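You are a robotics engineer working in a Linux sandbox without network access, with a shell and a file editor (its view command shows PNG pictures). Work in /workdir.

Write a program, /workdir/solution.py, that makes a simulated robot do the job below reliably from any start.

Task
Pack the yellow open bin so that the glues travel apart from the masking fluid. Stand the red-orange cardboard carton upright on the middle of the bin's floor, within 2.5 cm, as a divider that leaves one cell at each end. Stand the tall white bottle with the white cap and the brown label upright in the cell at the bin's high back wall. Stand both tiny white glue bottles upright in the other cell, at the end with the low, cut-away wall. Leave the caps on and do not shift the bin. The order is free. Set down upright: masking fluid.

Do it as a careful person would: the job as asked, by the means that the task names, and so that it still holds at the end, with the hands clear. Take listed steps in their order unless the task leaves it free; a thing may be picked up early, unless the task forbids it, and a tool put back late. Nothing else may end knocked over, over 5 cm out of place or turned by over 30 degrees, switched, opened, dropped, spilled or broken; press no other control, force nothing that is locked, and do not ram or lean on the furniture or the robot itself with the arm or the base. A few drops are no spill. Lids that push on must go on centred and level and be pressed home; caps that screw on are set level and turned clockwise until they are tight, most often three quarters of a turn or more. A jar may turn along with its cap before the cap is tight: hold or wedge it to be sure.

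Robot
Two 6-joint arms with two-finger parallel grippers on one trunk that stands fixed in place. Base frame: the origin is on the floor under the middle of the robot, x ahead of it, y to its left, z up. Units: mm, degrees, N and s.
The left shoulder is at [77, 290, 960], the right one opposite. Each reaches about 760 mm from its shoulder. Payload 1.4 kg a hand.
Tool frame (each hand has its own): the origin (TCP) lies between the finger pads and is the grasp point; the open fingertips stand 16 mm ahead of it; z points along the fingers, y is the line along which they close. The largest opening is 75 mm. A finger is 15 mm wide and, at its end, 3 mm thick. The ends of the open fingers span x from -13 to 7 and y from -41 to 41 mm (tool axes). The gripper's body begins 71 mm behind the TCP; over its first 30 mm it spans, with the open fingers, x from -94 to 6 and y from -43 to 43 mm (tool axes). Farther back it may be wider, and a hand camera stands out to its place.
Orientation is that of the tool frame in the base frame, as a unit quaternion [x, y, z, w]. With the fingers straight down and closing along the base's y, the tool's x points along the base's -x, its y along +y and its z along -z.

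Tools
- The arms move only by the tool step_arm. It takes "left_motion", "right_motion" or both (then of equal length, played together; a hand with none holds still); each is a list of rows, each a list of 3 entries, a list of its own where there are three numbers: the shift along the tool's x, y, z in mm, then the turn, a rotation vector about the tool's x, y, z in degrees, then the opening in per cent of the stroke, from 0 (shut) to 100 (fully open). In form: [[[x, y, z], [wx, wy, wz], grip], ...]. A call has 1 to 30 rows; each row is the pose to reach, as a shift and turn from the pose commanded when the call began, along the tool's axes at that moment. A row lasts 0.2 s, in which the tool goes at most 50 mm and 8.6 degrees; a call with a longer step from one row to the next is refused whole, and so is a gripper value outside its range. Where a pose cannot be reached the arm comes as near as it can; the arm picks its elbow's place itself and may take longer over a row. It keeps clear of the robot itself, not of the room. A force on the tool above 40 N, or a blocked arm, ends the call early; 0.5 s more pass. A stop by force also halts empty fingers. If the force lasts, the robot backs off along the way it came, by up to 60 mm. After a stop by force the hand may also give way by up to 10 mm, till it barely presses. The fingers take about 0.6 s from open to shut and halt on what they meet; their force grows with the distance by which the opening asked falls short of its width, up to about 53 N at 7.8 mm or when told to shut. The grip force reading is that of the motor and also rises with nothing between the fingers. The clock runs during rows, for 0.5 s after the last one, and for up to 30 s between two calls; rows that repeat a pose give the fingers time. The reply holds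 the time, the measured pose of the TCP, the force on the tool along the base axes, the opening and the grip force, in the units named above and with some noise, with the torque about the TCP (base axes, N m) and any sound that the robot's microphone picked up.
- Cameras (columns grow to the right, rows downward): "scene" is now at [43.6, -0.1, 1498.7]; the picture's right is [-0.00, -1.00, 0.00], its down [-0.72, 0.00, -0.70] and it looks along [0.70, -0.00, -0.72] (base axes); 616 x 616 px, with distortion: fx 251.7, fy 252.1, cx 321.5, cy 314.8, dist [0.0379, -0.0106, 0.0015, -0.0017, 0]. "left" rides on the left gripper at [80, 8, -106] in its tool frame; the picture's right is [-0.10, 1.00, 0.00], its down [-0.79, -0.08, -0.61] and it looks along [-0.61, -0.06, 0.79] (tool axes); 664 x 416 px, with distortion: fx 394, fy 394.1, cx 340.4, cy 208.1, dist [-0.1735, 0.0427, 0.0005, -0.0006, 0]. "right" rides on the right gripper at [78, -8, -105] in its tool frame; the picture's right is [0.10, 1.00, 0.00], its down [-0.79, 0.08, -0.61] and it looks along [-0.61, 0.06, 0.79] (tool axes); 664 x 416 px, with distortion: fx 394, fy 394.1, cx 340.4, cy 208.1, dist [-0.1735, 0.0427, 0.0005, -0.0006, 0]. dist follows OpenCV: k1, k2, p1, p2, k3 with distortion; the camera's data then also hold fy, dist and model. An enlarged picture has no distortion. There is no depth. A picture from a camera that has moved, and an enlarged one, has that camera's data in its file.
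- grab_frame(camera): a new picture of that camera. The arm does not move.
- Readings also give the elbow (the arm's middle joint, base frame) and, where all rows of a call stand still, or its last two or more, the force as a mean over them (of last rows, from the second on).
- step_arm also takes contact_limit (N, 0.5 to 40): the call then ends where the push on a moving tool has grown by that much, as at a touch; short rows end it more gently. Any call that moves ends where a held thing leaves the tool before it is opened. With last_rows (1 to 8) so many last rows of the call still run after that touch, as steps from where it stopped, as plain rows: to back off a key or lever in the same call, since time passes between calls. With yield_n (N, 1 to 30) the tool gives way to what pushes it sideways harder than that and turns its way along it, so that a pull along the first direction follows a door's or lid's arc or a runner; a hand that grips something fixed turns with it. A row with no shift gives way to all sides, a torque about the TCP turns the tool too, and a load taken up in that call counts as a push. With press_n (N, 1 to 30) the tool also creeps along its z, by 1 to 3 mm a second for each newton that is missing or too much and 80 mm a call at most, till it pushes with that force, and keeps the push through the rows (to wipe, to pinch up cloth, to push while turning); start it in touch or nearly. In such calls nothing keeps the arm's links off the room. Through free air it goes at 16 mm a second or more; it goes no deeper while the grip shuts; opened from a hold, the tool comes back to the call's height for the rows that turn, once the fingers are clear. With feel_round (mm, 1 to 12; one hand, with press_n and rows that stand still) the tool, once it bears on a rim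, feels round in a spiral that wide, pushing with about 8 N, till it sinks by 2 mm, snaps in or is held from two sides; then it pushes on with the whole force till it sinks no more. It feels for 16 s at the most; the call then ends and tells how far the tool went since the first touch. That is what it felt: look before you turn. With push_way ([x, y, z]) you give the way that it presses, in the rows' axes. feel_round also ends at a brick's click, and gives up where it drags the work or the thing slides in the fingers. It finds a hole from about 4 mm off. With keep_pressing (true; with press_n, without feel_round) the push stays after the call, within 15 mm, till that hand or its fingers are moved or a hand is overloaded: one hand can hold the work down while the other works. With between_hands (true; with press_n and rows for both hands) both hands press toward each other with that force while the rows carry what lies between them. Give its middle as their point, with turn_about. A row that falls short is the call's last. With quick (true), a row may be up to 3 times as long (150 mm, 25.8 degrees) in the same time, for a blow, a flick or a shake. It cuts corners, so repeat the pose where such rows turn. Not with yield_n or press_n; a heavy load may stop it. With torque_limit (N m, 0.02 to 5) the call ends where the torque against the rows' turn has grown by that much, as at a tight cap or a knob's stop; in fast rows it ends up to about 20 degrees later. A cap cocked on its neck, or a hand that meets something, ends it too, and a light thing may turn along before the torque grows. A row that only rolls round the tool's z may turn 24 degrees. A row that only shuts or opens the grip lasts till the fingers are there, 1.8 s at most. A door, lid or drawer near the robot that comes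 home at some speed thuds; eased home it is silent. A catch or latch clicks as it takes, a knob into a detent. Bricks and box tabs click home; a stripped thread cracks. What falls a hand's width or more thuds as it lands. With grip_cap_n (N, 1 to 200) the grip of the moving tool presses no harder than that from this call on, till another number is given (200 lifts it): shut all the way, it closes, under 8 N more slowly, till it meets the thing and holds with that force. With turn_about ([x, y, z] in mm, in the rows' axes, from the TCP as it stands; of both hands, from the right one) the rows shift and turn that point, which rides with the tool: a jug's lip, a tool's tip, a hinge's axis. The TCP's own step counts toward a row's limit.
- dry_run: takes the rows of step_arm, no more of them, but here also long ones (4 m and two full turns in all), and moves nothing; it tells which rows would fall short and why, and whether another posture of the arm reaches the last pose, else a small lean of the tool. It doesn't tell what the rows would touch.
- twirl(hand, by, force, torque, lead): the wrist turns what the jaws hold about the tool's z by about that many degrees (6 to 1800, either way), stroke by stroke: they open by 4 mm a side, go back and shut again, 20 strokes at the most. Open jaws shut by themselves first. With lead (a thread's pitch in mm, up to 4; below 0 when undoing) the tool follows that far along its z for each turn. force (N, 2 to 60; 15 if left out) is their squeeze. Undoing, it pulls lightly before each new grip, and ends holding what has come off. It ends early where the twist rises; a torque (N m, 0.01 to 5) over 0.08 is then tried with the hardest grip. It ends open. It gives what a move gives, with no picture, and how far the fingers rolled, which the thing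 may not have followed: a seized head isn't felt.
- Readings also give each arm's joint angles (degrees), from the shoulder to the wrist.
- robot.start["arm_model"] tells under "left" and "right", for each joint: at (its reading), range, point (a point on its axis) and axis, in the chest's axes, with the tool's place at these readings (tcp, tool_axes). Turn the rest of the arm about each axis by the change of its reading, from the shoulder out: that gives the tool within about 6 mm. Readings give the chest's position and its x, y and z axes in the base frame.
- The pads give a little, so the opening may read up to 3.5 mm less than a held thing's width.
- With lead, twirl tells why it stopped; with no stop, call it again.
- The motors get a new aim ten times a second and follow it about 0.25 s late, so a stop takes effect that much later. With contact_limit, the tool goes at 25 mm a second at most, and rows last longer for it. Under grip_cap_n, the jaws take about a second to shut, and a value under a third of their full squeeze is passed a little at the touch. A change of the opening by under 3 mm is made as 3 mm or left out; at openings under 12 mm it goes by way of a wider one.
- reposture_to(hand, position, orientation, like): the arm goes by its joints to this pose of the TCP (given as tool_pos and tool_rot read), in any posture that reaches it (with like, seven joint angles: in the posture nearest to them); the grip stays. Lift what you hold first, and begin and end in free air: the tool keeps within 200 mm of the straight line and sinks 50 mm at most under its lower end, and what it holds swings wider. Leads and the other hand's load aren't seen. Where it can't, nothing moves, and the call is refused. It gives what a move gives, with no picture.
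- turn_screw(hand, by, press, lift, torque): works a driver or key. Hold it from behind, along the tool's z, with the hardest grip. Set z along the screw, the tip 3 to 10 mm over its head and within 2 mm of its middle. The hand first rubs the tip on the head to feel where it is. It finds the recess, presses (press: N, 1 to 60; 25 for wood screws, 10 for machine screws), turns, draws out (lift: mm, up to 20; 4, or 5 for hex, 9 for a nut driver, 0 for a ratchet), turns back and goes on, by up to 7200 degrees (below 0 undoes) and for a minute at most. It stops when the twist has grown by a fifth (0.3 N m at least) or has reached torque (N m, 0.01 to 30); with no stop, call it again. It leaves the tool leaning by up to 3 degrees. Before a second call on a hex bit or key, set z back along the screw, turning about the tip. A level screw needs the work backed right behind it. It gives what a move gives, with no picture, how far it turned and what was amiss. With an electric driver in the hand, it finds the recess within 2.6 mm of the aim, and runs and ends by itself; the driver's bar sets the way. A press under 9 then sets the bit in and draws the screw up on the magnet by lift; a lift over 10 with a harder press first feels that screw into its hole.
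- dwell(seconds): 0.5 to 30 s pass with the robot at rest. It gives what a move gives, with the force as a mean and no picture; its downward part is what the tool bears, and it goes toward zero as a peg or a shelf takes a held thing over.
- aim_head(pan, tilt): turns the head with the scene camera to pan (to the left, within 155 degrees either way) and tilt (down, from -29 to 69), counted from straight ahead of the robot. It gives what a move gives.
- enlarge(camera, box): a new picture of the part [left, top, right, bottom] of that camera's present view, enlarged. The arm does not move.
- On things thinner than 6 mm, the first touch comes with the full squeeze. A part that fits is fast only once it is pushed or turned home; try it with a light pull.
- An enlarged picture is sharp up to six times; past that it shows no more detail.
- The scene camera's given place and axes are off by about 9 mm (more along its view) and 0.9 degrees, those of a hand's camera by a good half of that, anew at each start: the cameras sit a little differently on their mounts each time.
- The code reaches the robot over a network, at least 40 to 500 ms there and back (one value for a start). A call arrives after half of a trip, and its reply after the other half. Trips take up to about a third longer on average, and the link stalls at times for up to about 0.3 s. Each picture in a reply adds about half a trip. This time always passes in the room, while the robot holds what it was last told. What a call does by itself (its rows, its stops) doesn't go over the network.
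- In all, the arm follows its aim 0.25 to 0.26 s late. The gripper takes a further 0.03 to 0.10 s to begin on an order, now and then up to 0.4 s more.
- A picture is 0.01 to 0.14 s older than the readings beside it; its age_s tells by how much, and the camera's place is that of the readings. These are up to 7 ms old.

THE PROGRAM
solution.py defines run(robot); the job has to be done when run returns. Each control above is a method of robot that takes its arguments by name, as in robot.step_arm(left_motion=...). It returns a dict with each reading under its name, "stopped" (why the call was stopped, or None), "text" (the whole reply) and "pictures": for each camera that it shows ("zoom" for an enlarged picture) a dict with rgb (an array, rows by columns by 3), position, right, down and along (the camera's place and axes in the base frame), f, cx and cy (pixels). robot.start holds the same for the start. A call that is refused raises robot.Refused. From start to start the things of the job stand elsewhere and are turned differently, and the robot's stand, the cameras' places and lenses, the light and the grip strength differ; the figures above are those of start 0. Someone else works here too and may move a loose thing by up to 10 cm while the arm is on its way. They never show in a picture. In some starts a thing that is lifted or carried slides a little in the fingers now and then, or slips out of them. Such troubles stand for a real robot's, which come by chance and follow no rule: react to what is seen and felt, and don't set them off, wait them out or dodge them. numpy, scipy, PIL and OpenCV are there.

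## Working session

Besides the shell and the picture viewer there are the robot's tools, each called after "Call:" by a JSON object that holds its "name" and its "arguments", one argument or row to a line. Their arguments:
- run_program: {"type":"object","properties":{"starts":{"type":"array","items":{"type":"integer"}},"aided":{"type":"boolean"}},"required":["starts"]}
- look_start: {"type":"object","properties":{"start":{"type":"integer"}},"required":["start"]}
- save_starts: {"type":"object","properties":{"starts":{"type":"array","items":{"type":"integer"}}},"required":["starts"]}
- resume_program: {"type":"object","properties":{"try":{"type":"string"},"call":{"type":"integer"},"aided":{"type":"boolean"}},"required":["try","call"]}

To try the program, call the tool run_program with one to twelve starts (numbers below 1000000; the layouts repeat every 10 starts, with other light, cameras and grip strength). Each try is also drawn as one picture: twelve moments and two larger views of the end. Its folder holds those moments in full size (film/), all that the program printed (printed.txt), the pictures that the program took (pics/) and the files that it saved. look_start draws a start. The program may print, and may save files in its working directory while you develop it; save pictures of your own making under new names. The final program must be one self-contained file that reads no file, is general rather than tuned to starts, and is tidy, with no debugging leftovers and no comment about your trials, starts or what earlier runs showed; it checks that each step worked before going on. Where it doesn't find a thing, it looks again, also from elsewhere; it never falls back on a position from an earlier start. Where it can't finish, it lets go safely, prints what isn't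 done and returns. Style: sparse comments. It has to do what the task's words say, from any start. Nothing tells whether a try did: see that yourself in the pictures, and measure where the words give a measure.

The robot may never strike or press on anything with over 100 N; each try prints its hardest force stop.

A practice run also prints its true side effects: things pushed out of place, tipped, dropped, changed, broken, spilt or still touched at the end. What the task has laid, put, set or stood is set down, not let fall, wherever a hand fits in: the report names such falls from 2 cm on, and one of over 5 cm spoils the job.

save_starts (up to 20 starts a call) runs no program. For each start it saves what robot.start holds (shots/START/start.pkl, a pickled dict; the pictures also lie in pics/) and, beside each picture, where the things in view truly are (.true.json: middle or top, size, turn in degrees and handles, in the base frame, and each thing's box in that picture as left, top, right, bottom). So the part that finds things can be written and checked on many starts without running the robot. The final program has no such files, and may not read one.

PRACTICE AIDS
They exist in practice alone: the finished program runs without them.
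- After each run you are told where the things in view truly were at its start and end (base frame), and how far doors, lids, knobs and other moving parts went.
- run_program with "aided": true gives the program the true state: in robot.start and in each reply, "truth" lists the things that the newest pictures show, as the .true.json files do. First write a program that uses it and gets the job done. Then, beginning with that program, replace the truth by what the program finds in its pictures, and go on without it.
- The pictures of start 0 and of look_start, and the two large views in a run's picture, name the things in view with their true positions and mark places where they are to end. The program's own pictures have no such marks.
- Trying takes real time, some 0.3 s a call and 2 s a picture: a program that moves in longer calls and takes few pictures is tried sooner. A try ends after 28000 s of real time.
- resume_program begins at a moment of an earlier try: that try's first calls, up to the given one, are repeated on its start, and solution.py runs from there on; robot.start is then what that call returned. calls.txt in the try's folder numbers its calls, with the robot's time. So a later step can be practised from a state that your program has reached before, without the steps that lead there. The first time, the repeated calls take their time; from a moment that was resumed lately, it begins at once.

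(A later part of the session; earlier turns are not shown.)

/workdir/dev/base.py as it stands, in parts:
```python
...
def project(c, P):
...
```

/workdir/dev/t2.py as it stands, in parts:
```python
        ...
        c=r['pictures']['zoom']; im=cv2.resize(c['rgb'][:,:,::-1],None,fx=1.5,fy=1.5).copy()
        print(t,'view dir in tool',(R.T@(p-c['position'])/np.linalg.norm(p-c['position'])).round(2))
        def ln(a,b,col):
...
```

```bash
cd /workdir/dev; cat > t3.py <<'EOF'
import pickle,cv2
from kin import *
exec(open('base.py').read())
L=pickle.load(open('../runs/004_start0/log.pkl','rb'))
ims=[]
for i,(t,r) in enumerate(L):
    if t in('gy','gx','gx30'):
        pr=r['read']; p=np.array(pr['right_tool_pos']); R=Rot.from_quat(pr['right_tool_rot']).as_matrix()
        c=r['pictures']['zoom']; im=cv2.resize(c['rgb'][:,:,::-1],None,fx=1.5,fy=1.5).copy()
        im=(255*(im/255.)**0.6).astype(np.uint8)
        def ln(a,b,col):
            a=project(c,p+R@np.array(a))*1.5;b=project(c,p+R@np.array(b))*1.5
            cv2.line(im,tuple(a.round().astype(int).tolist()),tuple(b.round().astype(int).tolist()),col,1)
        if t in('gy',):
            for z in range(-200,21,20): ln([-100,38,z],[100,38,z],(0,255,0) if z else (0,0,255))
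            for x in range(-100,101,20): ln([x,38,-200],[x,38,20],(0,255,0) if x else (0,0,255))
        else:
            X=0
            for z in range(-200,21,20): ln([X,-80,z],[X,80,z],(0,255,0) if z else (0,0,255))
            for y in range(-80,81,20): ln([X,y,-200],[X,y,20],(0,255,0) if y else (0,0,255))
        ims.append(im[100:850])
cv2.imwrite('m0.png',np.vstack([np.hstack(ims[:2]),np.hstack([ims[2],ims[2]*0])]))
ims=[r['pictures']['left']['rgb'][:,:,::-1] for t,r in L if t=='L']
cv2.imwrite('m1.png',np.vstack([np.hstack(ims[i:i+2]) for i in range(0,10,2)]))
ims=[r['pictures']['right']['rgb'][:,:,::-1] for t,r in L if t=='R']
cv2.imwrite('m2.png',np.vstack([np.hstack(ims[i:i+3]) for i in range(0,12,3)]))
EOF
python3 t3.py
```

```text
(no output)
```

View /workdir/dev/m0.png

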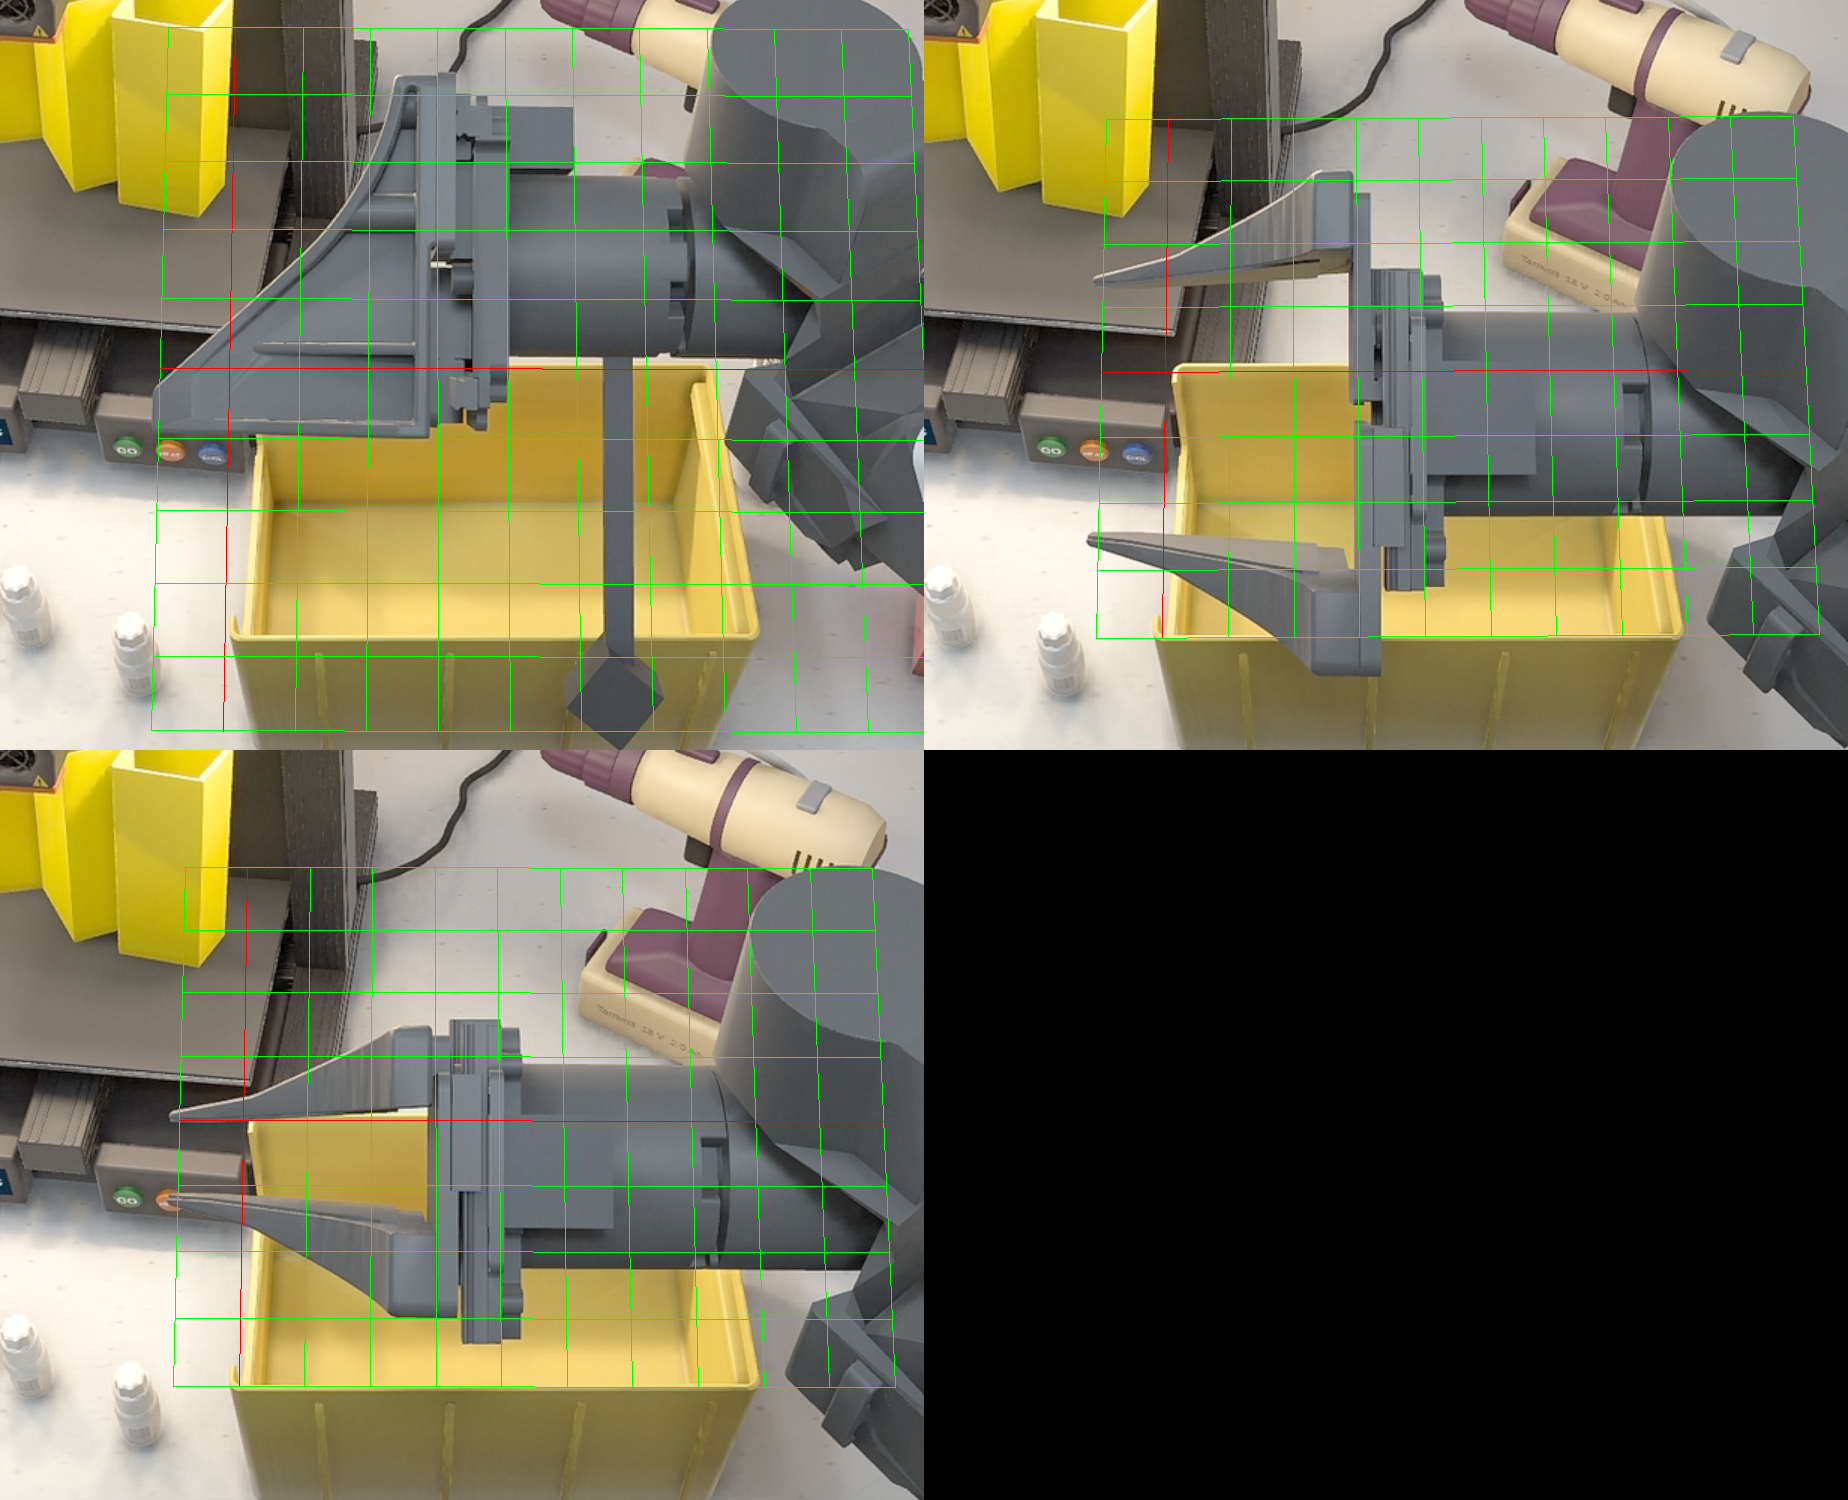

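View /workdir/dev/m1.png

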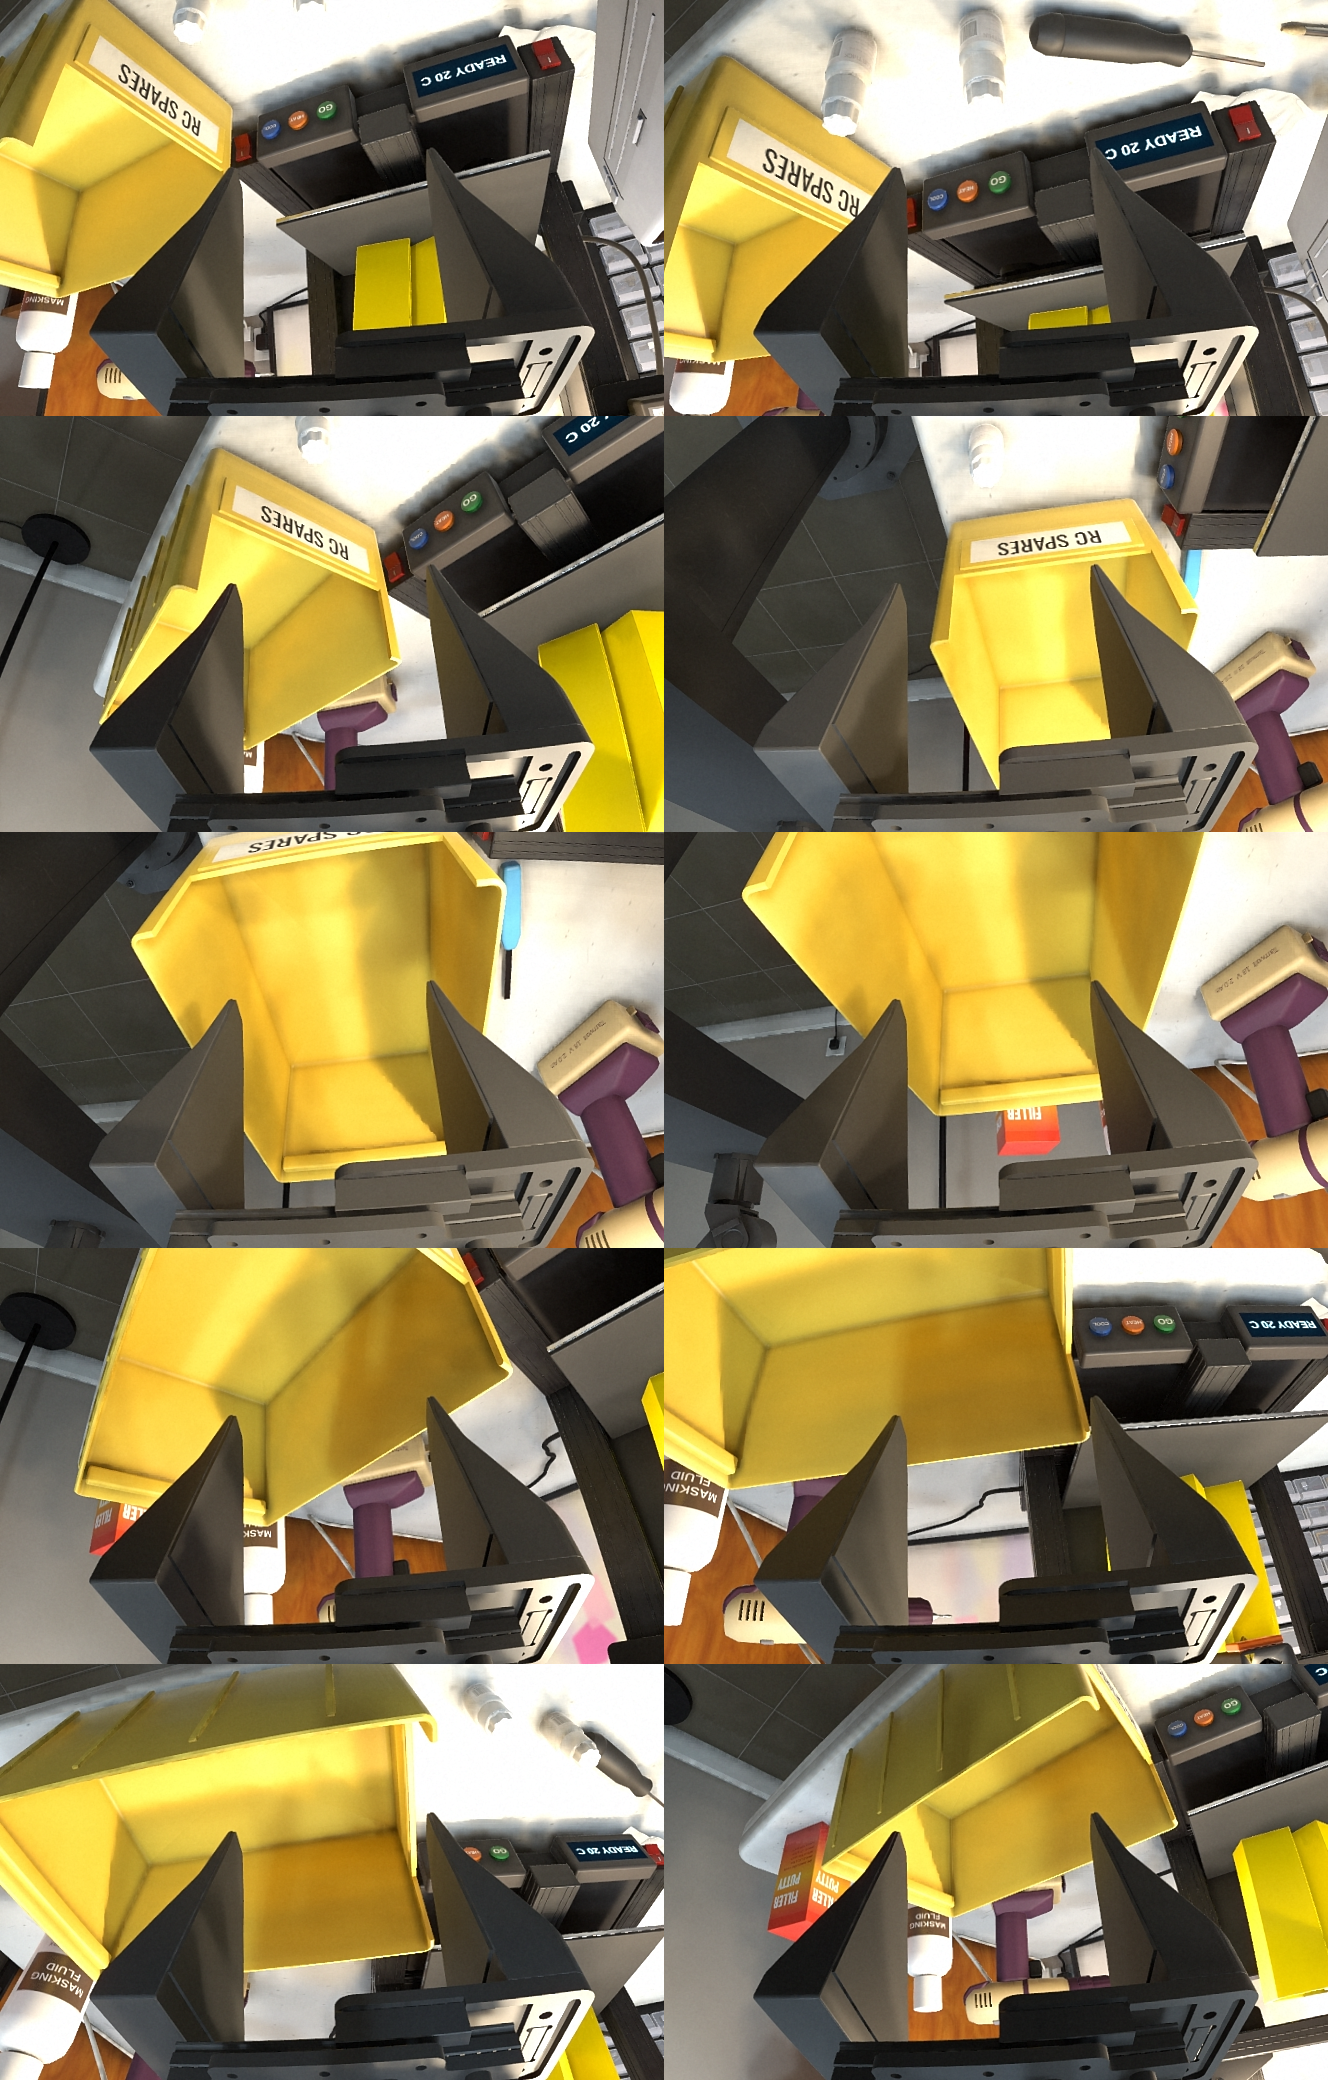

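View /workdir/dev/m2.png

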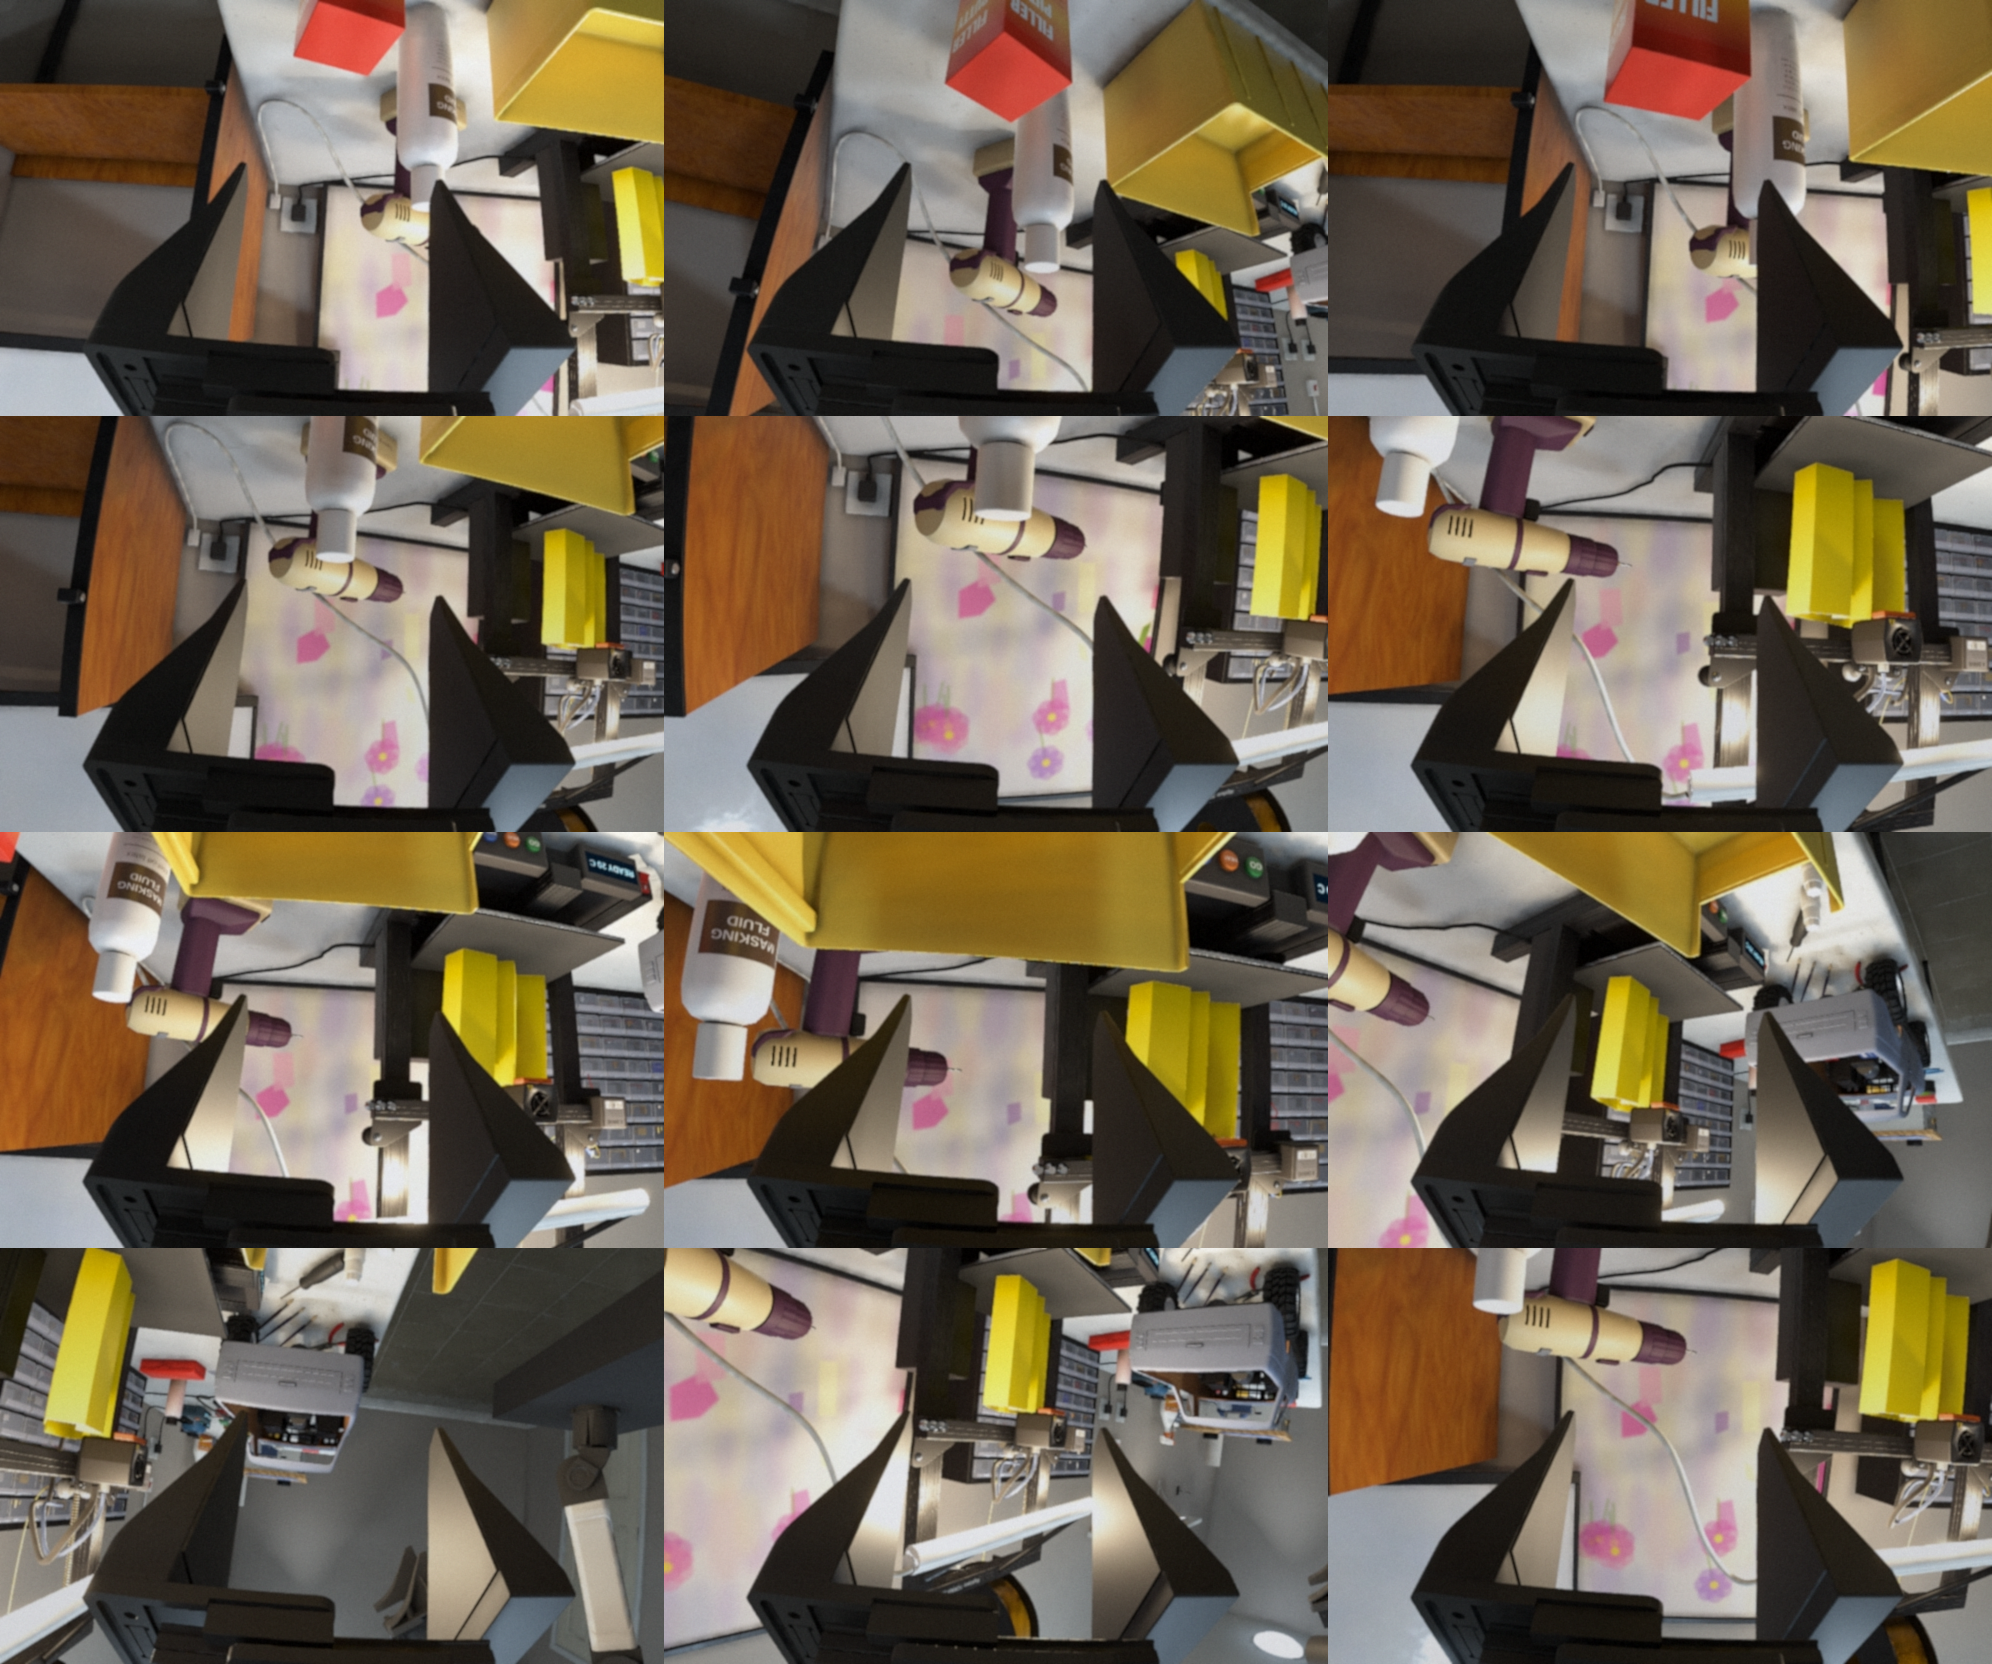

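```bash
mkdir -p /workdir/dev/src; cd /workdir/dev; cat > src/a_geom.py <<'EOF'
import itertools

import cv2
import numpy as np
from scipy.spatial import ConvexHull
from scipy.spatial.transform import Rotation

UP = np.array([0.0, 0.0, 1.0])


# ---------------------------------------------------------------- geometry

def turn(*degrees):
    return Rotation.from_rotvec(np.radians(np.ravel(degrees))).as_matrix()


def turn_of(rot):
    return np.degrees(Rotation.from_matrix(rot).as_rotvec())


def unit(v):
    return v / np.maximum(np.linalg.norm(v, axis=-1, keepdims=True), 1e-9)


def wrap(angle, period=360):
    return (angle + period / 2) % period - period / 2


def bearing(v):
    return np.degrees(np.arctan2(v[1], v[0]))


def hand_rot(heading, pitch):
    """Fingers closing level, swung forward from straight down by pitch."""
    return turn(0, 0, heading) @ turn(0, -pitch, 0) @ np.diag([-1.0, 1.0, -1.0])


class Pose:
    def __init__(self, pos=(0, 0, 0), rot=np.eye(3)):
        self.pos, self.rot = np.array(pos, float), np.array(rot, float)

    def __matmul__(self, other):
        return Pose(self.rot @ other.pos + self.pos, self.rot @ other.rot)

    def __call__(self, points):
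        return np.asarray(points, float) @ self.rot.T + self.pos

    def local(self, points):
        return (np.asarray(points, float) - self.pos) @ self.rot

    def inv(self):
        return Pose(-self.pos @ self.rot, self.rot.T)

    def shifted(self, *by):
        return Pose(self.pos + np.ravel(by), self.rot)

    def changed(self, delta, about=None):
        """Shifted by delta[:3] and turned by delta[3:] about a point."""
        about = self.pos if about is None else about
        rot = turn(delta[3:])
        return Pose(about + rot @ (self.pos - about) + delta[:3], rot @ self.rot)

    @property
    def yaw(self):
        return bearing(self.rot[:, 0])

    @property
    def tilt(self):
        return np.degrees(np.arccos(np.clip(self.rot[2, 2], -1, 1)))


class Convex:
    def __init__(self, points):
        hull = ConvexHull(points)
        self.corners = hull.points[hull.vertices]
        _, first, face = np.unique(hull.equations.round(5), axis=0, return_index=True, return_inverse=True)
        self.normals, self.offsets = hull.equations[first, :3], hull.equations[first, 3]
        face = face.ravel()
        edges = [(*np.delete(tri, k), face[i], face[j]) for i, tri in enumerate(hull.simplices)
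                 for k, j in enumerate(hull.neighbors[i]) if face[i] < face[j]]
        a, b, self.left, self.right = np.array(edges).T
        self.a, self.b = hull.points[a], hull.points[b]

    def distance(self, points):
        return (points @ self.normals.T + self.offsets).max(-1)

    def entry(self, eye, rays, margin=0.0):
        """Where rays from the eye enter the part, in ray lengths; inf where they miss."""
        slope = rays @ self.normals.T
        t = (margin - self.offsets - self.normals @ eye) / np.where(np.abs(slope) < 1e-9, 1e-9, slope)
        enter = np.where(slope < 0, t, -np.inf).max(-1)
        leave = np.where(slope >= 0, t, np.inf).min(-1)
        return np.where((enter < leave) & (leave > 0), enter, np.inf)


def along_edges(a, b, spacing):
    ends = np.cumsum(np.linalg.norm(b - a, axis=1))
    s = np.arange(spacing / 2, ends[-1], spacing)
    i = np.searchsorted(ends, s)
    way = unit(b - a)[i]
    return b[i] - way * (ends[i] - s)[:, None], way


class Solid:
    """A union of convex parts."""

    def __init__(self, *parts):
        self.parts = [Convex(np.array(p, float)) for p in parts]
        self.corners = np.vstack([p.corners for p in self.parts])
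        self.middle = (self.corners.min(0) + self.corners.max(0)) / 2

    def distance(self, points):
        return np.min([p.distance(points) for p in self.parts], axis=0)

    def entry(self, eye, rays, margin=0.0):
        return np.min([p.entry(eye, rays, margin) for p in self.parts], axis=0)

    def skeleton(self, spacing):
        return np.vstack([self.corners] + [along_edges(p.a, p.b, spacing)[0] for p in self.parts])

    def outline(self, eye, spacing):
        """Points of the silhouette as seen from the eye, with their outward directions."""
        points, outs = [], []
        for part in self.parts:
            front = part.normals @ eye + part.offsets > 0
            rim = front[part.left] != front[part.right]
            if rim.any():
                p, way = along_edges(part.a[rim], part.b[rim], spacing)
                out = unit(np.cross(way, p - eye))
                points.append(p)
                outs.append(out * np.sign(((p - part.corners.mean(0)) * out).sum(1))[:, None])
        if not points:
            return np.zeros((0, 3)), np.zeros((0, 3))
        points, outs = np.vstack(points), np.vstack(outs)
        free = np.isinf(self.entry(eye, points + 0.4 * outs - eye))
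        return points[free], outs[free]


def box(xs, ys, zs):
    return list(itertools.product(xs, ys, zs))


def prism(corners, zs):
    return [(x, y, z) for x, y in corners for z in zs]


def lathe(profile, sides=20):
    angles = np.arange(sides) * 2 * np.pi / sides
    grow = 1 + (np.pi / sides) ** 2 / 6
    return [(grow * r * np.cos(a), grow * r * np.sin(a), z) for r, z in profile for a in angles]
EOF
cat > src/c_view.py <<'EOF'


# ---------------------------------------------------------------- pictures

def ramp(x, low, high):
    return np.clip((x - low) / (high - low), 0, 1)


def yellow(rgb):
    r, g, b = np.moveaxis(rgb, -1, 0)
    return ramp((g - b) / (g + b + 20), 0.16, 0.28) * ramp(g / (r + 1), 0.62, 0.72)


def red(rgb):
    r, g, b = np.moveaxis(rgb, -1, 0)
    return ramp((r - g) / (r + g + 20), 0.10, 0.18) * ramp((r - b) / (r + b + 20), 0.12, 0.22)


def white(rgb):
    top, low = rgb.max(-1), rgb.min(-1)
    return ramp((top - low) / (top + 20), 0.42, 0.30) * ramp(top, 55, 85)


class View:
    """A picture with its camera; pose has the axes right, down, along."""

    def __init__(self, picture):
        self.rgb = cv2.GaussianBlur(np.asarray(picture["rgb"], np.float32), (0, 0), 0.7)
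        axes = np.array([picture["right"], picture["down"], picture["along"]], float).T
        self.pose = Pose(picture["position"], Rotation.from_matrix(axes).as_matrix())
        self.focal = np.array([picture["f"], picture.get("fy", picture["f"])], float)
        self.centre = np.array([picture["cx"], picture["cy"]], float)
        self.dist = np.array(picture.get("dist", np.zeros(5)), float)
        self.size = np.array(self.rgb.shape[1::-1])
        self.blockers = []

    def project(self, points):
        p = self.pose.local(points)
        depth = np.maximum(p[..., 2], 0.55 * np.hypot(p[..., 0], p[..., 1]) + 1e-6)
        x, y = p[..., 0] / depth, p[..., 1] / depth
        if self.dist.any():
            k1, k2, p1, p2, k3 = self.dist
            r2 = x * x + y * y
            gain = 1 + r2 * (k1 + r2 * (k2 + r2 * k3))
            x, y = (x * gain + 2 * p1 * x * y + p2 * (r2 + 2 * x * x),
                    y * gain + 2 * p2 * x * y + p1 * (r2 + 2 * y * y))
        return np.stack([x, y], -1) * self.focal + self.centre

    def rays(self, pixels):
        flat = ((np.asarray(pixels, float) - self.centre) / self.focal).reshape(-1, 1, 2)
        flat = cv2.undistortPoints(flat, np.eye(3), self.dist)[:, 0]
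        return np.c_[flat, np.ones(len(flat))] @ self.pose.rot.T

    def on_level(self, pixels, z):
        rays = self.rays(pixels)
        return self.pose.pos + rays * ((z - self.pose.pos[2]) / np.minimum(rays[:, 2], -1e-3))[:, None]

    def inside(self, pixels, margin=3):
        return ((pixels > margin) & (pixels < self.size - 1 - margin)).all(-1)

    def sample(self, pixels, image=None):
        image = self.rgb if image is None else image
        grid = pixels.astype(np.float32).reshape(len(pixels), -1, 2)
        values = cv2.remap(image, grid, None, cv2.INTER_LINEAR, borderMode=cv2.BORDER_REPLICATE)
        return values.reshape(pixels.shape[:-1] + image.shape[2:])

    def shows(self, points):
        seen = self.inside(self.project(points))
        for solid, pose, margin in self.blockers:
            eye = pose.local(self.pose.pos)
            seen &= solid.entry(eye, pose.local(points) - eye, margin) > 1
        return seen


class Trace:
    """The edges that a picture shows near the outline of a thing at a pose."""

    def __init__(self, view, kind, pose, reach):
        self.view = view
        points, outs = kind.solid.outline(pose.local(view.pose.pos), kind.spacing)
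        seen = view.shows(pose(points))
        self.share = seen.mean() if len(seen) else 0.0
        self.points = points[seen]
        if not len(self.points):
            return
        world = pose(self.points)
        out = outs[seen] @ pose.rot.T
        self.pixels = view.project(world)
        way = unit(view.project(world + 0.2 * np.cross(out, unit(world - view.pose.pos))) - self.pixels)
        self.normals = way[:, ::-1] * [1, -1]
        self.normals *= np.sign(((view.project(world + 0.2 * out) - self.pixels) * self.normals).sum(1))[:, None]
        steps = np.arange(-int(reach) - 5, int(reach) + 6)
        line = self.pixels[:, None] + self.normals[:, None] * steps[:, None]
        profile = np.mean([view.sample(line + k * way[:, None]) for k in (-1.5, 0, 1.5)], axis=0)
        slope = np.linalg.norm(profile[:, 4:-2] - profile[:, 2:-4], axis=-1)
        before, here, after = slope[:, :-2], slope[:, 1:-1], slope[:, 2:]
        peak = (here > before) & (here >= after) & view.inside(line[:, 4:-4], 1)
        self.offsets = steps[4:-4] + 0.5 * (after - before) / np.maximum(2 * here - before - after, 1e-6) * peak
        self.strength = peak * here ** 2 / (here ** 2 + kind.contrast ** 2)
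        self.strength *= kind.gate(profile[:, 1:-7], profile[:, 7:-1])

    def targets(self, pose, sigma):
        now = ((self.view.project(pose(self.points)) - self.pixels) * self.normals).sum(1)
        weights = self.strength * np.exp(-0.5 * ((self.offsets - now[:, None]) / sigma) ** 2)
        total = weights.sum(1)
        miss = (weights * self.offsets).sum(1) / (total + 1e-9) - now
        return miss, total / (total + 0.15), weights.max(1)

    def slopes(self, pose, about):
        world = pose(self.points)
        base = self.view.project(world)
        shift = np.stack([((self.view.project(world + 0.1 * e) - base) * self.normals).sum(1) / 0.1
                          for e in np.eye(3)], 1)
        return np.c_[shift, np.radians(np.cross(world - about, shift))]


def fit(views, kind, pose, spread, reach, about=None, prior=None):
    """Fit a thing's outline to the pictures; spread is the prior's width in mm and degrees.

    Returns the pose, the share of its visible outline that lies on edges, and its information matrix.
    """
    prior = prior or pose
    about = prior(kind.solid.middle) if about is None else about
    anchor = prior.local(about)
    stiff = np.diag(1 / np.square(spread)) if np.ndim(spread) == 1 else spread
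    sigmas = [reach / 2]
    while sigmas[-1] > 1.3:
        sigmas.append(max(1.2, sigmas[-1] * 0.6))
    info, traces = stiff, []
    for sigma in sigmas + sigmas[-1:]:
        traces = [t for t in (Trace(v, kind, pose, 2.5 * sigma) for v in views) if len(t.points)]
        if sum(len(t.points) for t in traces) < 8:
            return pose, 0.0, stiff
        slopes = [t.slopes(pose, pose(anchor)) for t in traces]
        for _ in range(4):
            info = stiff.copy()
            pull = -stiff @ np.r_[pose(anchor) - about, turn_of(pose.rot @ prior.rot.T)]
            for trace, slope in zip(traces, slopes):
                miss, weight, _ = trace.targets(pose, sigma)
                weight = weight / (2 * sigma ** 2)
                info += slope.T @ (slope * weight[:, None])
                pull += slope.T @ (weight * miss)
            pose = pose.changed(np.linalg.solve(info, pull), pose(anchor))
    return pose, float(np.concatenate([t.targets(pose, 1.5)[2] for t in traces]).mean()), info
EOF
cat > lib.py <<'EOF'
import pickle, glob, json, os, sys
D=os.path.dirname(os.path.abspath(__file__))
for _f in sorted(glob.glob(D+'/src/*.py')):
    exec(compile(open(_f).read(),_f,'exec'))
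np.set_printoptions(precision=1,suppress=True,linewidth=200)
def draw(view,kind,pose,im=None,col=(0,255,0),scale=1):
    if im is None:
        im=np.ascontiguousarray(np.clip(view.rgb[:,:,::-1],0,255).astype(np.uint8))
        if scale!=1: im=cv2.resize(im,None,fx=scale,fy=scale,interpolation=cv2.INTER_CUBIC)
    solid=getattr(kind,'solid',kind)
    p,_=solid.outline(pose.local(view.pose.pos),getattr(kind,'spacing',3))
    if len(p):
      for u,s in zip(view.project(pose(p)),view.shows(pose(p))):
        u=(u+.5)*scale-.5
        if np.abs(u).max()<5000: cv2.circle(im,(int(round(u[0])),int(round(u[1]))),1 if s else 0,col if s else (0,0,255),-1)
    return im
def sheet(ims,n,name='m0.png',w=None):
    if w: ims=[cv2.resize(i,(w,int(i.shape[0]*w/i.shape[1])),interpolation=cv2.INTER_AREA) for i in ims]
    H=max(i.shape[0] for i in ims);W=max(i.shape[1] for i in ims)
    ims=[cv2.copyMakeBorder(i,0,H-i.shape[0],0,W-i.shape[1],0) for i in ims]
    while len(ims)%n: ims.append(ims[0]*0)
    cv2.imwrite(D+'/'+name,np.vstack([np.hstack(ims[i:i+n]) for i in range(0,len(ims),n)]))
def truth(start):
    out={'glue':[]}
    for t in json.load(open(f'{D}/../shots/{start%10}/pics/000_scene.true.json'))['things']:
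        if 'centre' not in t or 'yaw' not in t: continue
        p=t['centre'][:2]+[740]
        if t['name']=='parts bin': out['bin']=Pose(p,turn(0,0,t['yaw']-90))
        if t['name']=='putty carton': out['carton']=Pose(p,turn(0,0,t['yaw']))
        if t['name']=='masking fluid bottle': out['fluid']=Pose(p)
        if t['name']=='glue bottle': out['glue'].append(Pose(p))
    return out
EOF
cat > t4.py <<'EOF'
from lib import *
from types import SimpleNamespace as NS
from scipy.optimize import least_squares
def mkbin(w=73,lo=116,hi=116,low=65,lip=11,t=3,c=2.5):
    parts=[]
    for s in (1,-1):
        parts.append(prism([(-hi+c,s*w),(lo-c,s*w),(-hi,s*(w-c)),(lo,s*(w-c)),(-hi,s*(w-t)),(lo,s*(w-t))],(0,125)))
        parts.append(box((lo-t,lo),(s*(w-c),s*(w-lip)),(0,125)))
    parts.append(box((-hi,-hi+t),(c-w,w-c),(0,125)))
    parts.append(box((lo-t,lo),(c-w,w-c),(0,low)))
    parts.append(box((-hi+t,lo-t),(t-w,w-t),(0,4)))
    return NS(solid=Solid(*parts),spacing=4,contrast=10,gate=lambda i,o: yellow(i)*(1-yellow(o)))
if __name__=='__main__':
  K=mkbin()
  views=[]
  for st in (0,3):
    L=pickle.load(open(f'../runs/004_start{st}/log.pkl','rb')); B=truth(st)['bin']
    for t,r in L:
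        if t not in('bin','L','R'): continue
        v=View(list(r['pictures'].values())[0])
        p,sc,info=fit([v],K,B,[8,8,8,4,4,4] if t!='bin' else [10,10,10,1,1,1],50,about=v.pose.pos)
        print(st,t,round(sc,2),p(B.local(v.pose.pos))-v.pose.pos,turn_of(p.rot@B.rot.T))
        views.append((v,p,sc,t))
  sheet([draw(v,K,p) for v,p,_,_ in views[:9]],3)
  pickle.dump([(v.__dict__ if 0 else None) for v in views],open('/dev/null','wb'))
EOF
time python3 t4.py
```

```text
0 bin 0.44 [-7.2 -1.8 -7.7] [ 0.9 -0.1  0.2]
0 L 0.55 [ 13.8 -13.  -20. ] [-3.1  0.7  1.9]
0 L 0.27 [-0.8 -3.   0.6] [-1.8  2.3  0.6]
0 L 0.67 [  9.9  -9.  -12.8] [-2.6  2.3  1.2]
0 L 0.56 [-13.6   2.1 -17.6] [-2.7  0.3  3.2]
0 L 0.55 [-18.1  -3.2  -8.2] [-1.  -1.9  2.8]
0 L 0.69 [-9.7 -4.1 -7.6] [-1.   1.4  2.5]
0 L 0.72 [ 5.3 -6.1 -9.7] [-3.   2.   0.9]
0 L 0.64 [ -1.  -20.9  -5.7] [-1.1 -0.6  4.9]
0 L 0.38 [ -4.7 -10.9 -14.9] [-1.2 -2.1  3.8]
0 L 0.55 [ -1.6  -0.7 -20.7] [-3.3 -1.4  1. ]
0 R 0.61 [ 8.5 -9.4  5.2] [0.4 3.1 0.6]
0 R 0.7 [20.9  7.1 -5.4] [0.  2.6 0.5]
0 R 0.76 [25.  -1.3  1.3] [0.2 4.  0.8]
0 R 0.87 [6.1 5.  0.5] [-1.2  1.4 -0.8]
0 R 0.86 [0.2 0.  0.3] [-0.5 -0.3  0.4]
0 R 0.0 [0. 0. 0.] [0. 0. 0.]
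0 R 0.79 [11.3 -3.5 -5.3] [-1.   0.3 -0. ]
0 R 0.83 [17.6 -5.2 -2.9] [-1.1  1.1  0.3]
0 R 0.83 [ 6.2  8.4 -6.3] [-0.8  0.1 -0.4]
0 R 0.87 [-2.8  7.9 -6.7] [ 0.7  1.7 -1.3]
0 R 0.74 [-0.1  0.6 -1.9] [ 0.4  1.2 -1.7]
0 R 0.0 [0. 0. 0.] [0. 0. 0.]
3 bin 0.61 [-10.8 -27.1 -13.2] [ 2.  -1.4 -0.4]
3 L 0.77 [18.3 -3.3 -9.1] [-1.1  6.3  1. ]
3 L 0.51 [18.4 -0.8 -4.6] [-0.8  6.8  0. ]
3 L 0.66 [ 13.3   2.1 -13.9] [-0.7  4.8 -0. ]
3 L 0.54 [ -0.7  -1.4 -11.1] [1.  3.2 1.6]
3 L 0.56 [-1.7  1.8 -8.2] [1.6 2.1 1.6]
3 L 0.7 [ 2.2  2.4 -9.9] [1.3 4.5 1.6]
3 L 0.72 [ 11.    4.3 -10.4] [ 0.3  4.6 -0. ]
3 L 0.76 [ 9.9  5.4 -7. ] [1.  4.  1.1]
3 L 0.66 [ 0.2 -4.5 -6.7] [2.2 2.6 3.1]
3 L 0.76 [  1.7  -1.4 -11.4] [1.6 2.9 2.2]
3 R 0.92 [ 6.5 -6.1  2.7] [-0.8  2.7  0.8]
3 R 0.84 [23.1 -9.6 -7.3] [0.8 2.6 3.1]
3 R 0.89 [ 6.3 -4.   4.8] [-0.8  3.7  0.3]
3 R 0.88 [ 0.9 -7.2  3.2] [-1.6  0.8  0.7]
3 R 0.0 [0. 0. 0.] [0. 0. 0.]
3 R 0.0 [0. 0. 0.] [0. 0. 0.]
3 R 0.81 [ 4.  -6.2  2. ] [-1.4  1.3  1.2]
3 R 0.84 [8.5 2.9 6.1] [-1.9  2.9 -1. ]
3 R 0.84 [-1.4 -0.9 -4.2] [-0.9 -1.8  0.9]
3 R 0.87 [ 2.6 -0.8 -2.2] [ 1.  -1.   0.7]
3 R 0.88 [ 0.3 -0.3  0. ] [-0.7 -0.2 -0.2]
3 R 0.0 [0. 0. 0.] [0. 0. 0.]
real	0m4.292s
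user	0m3.774s
sys	0m0.483s
```

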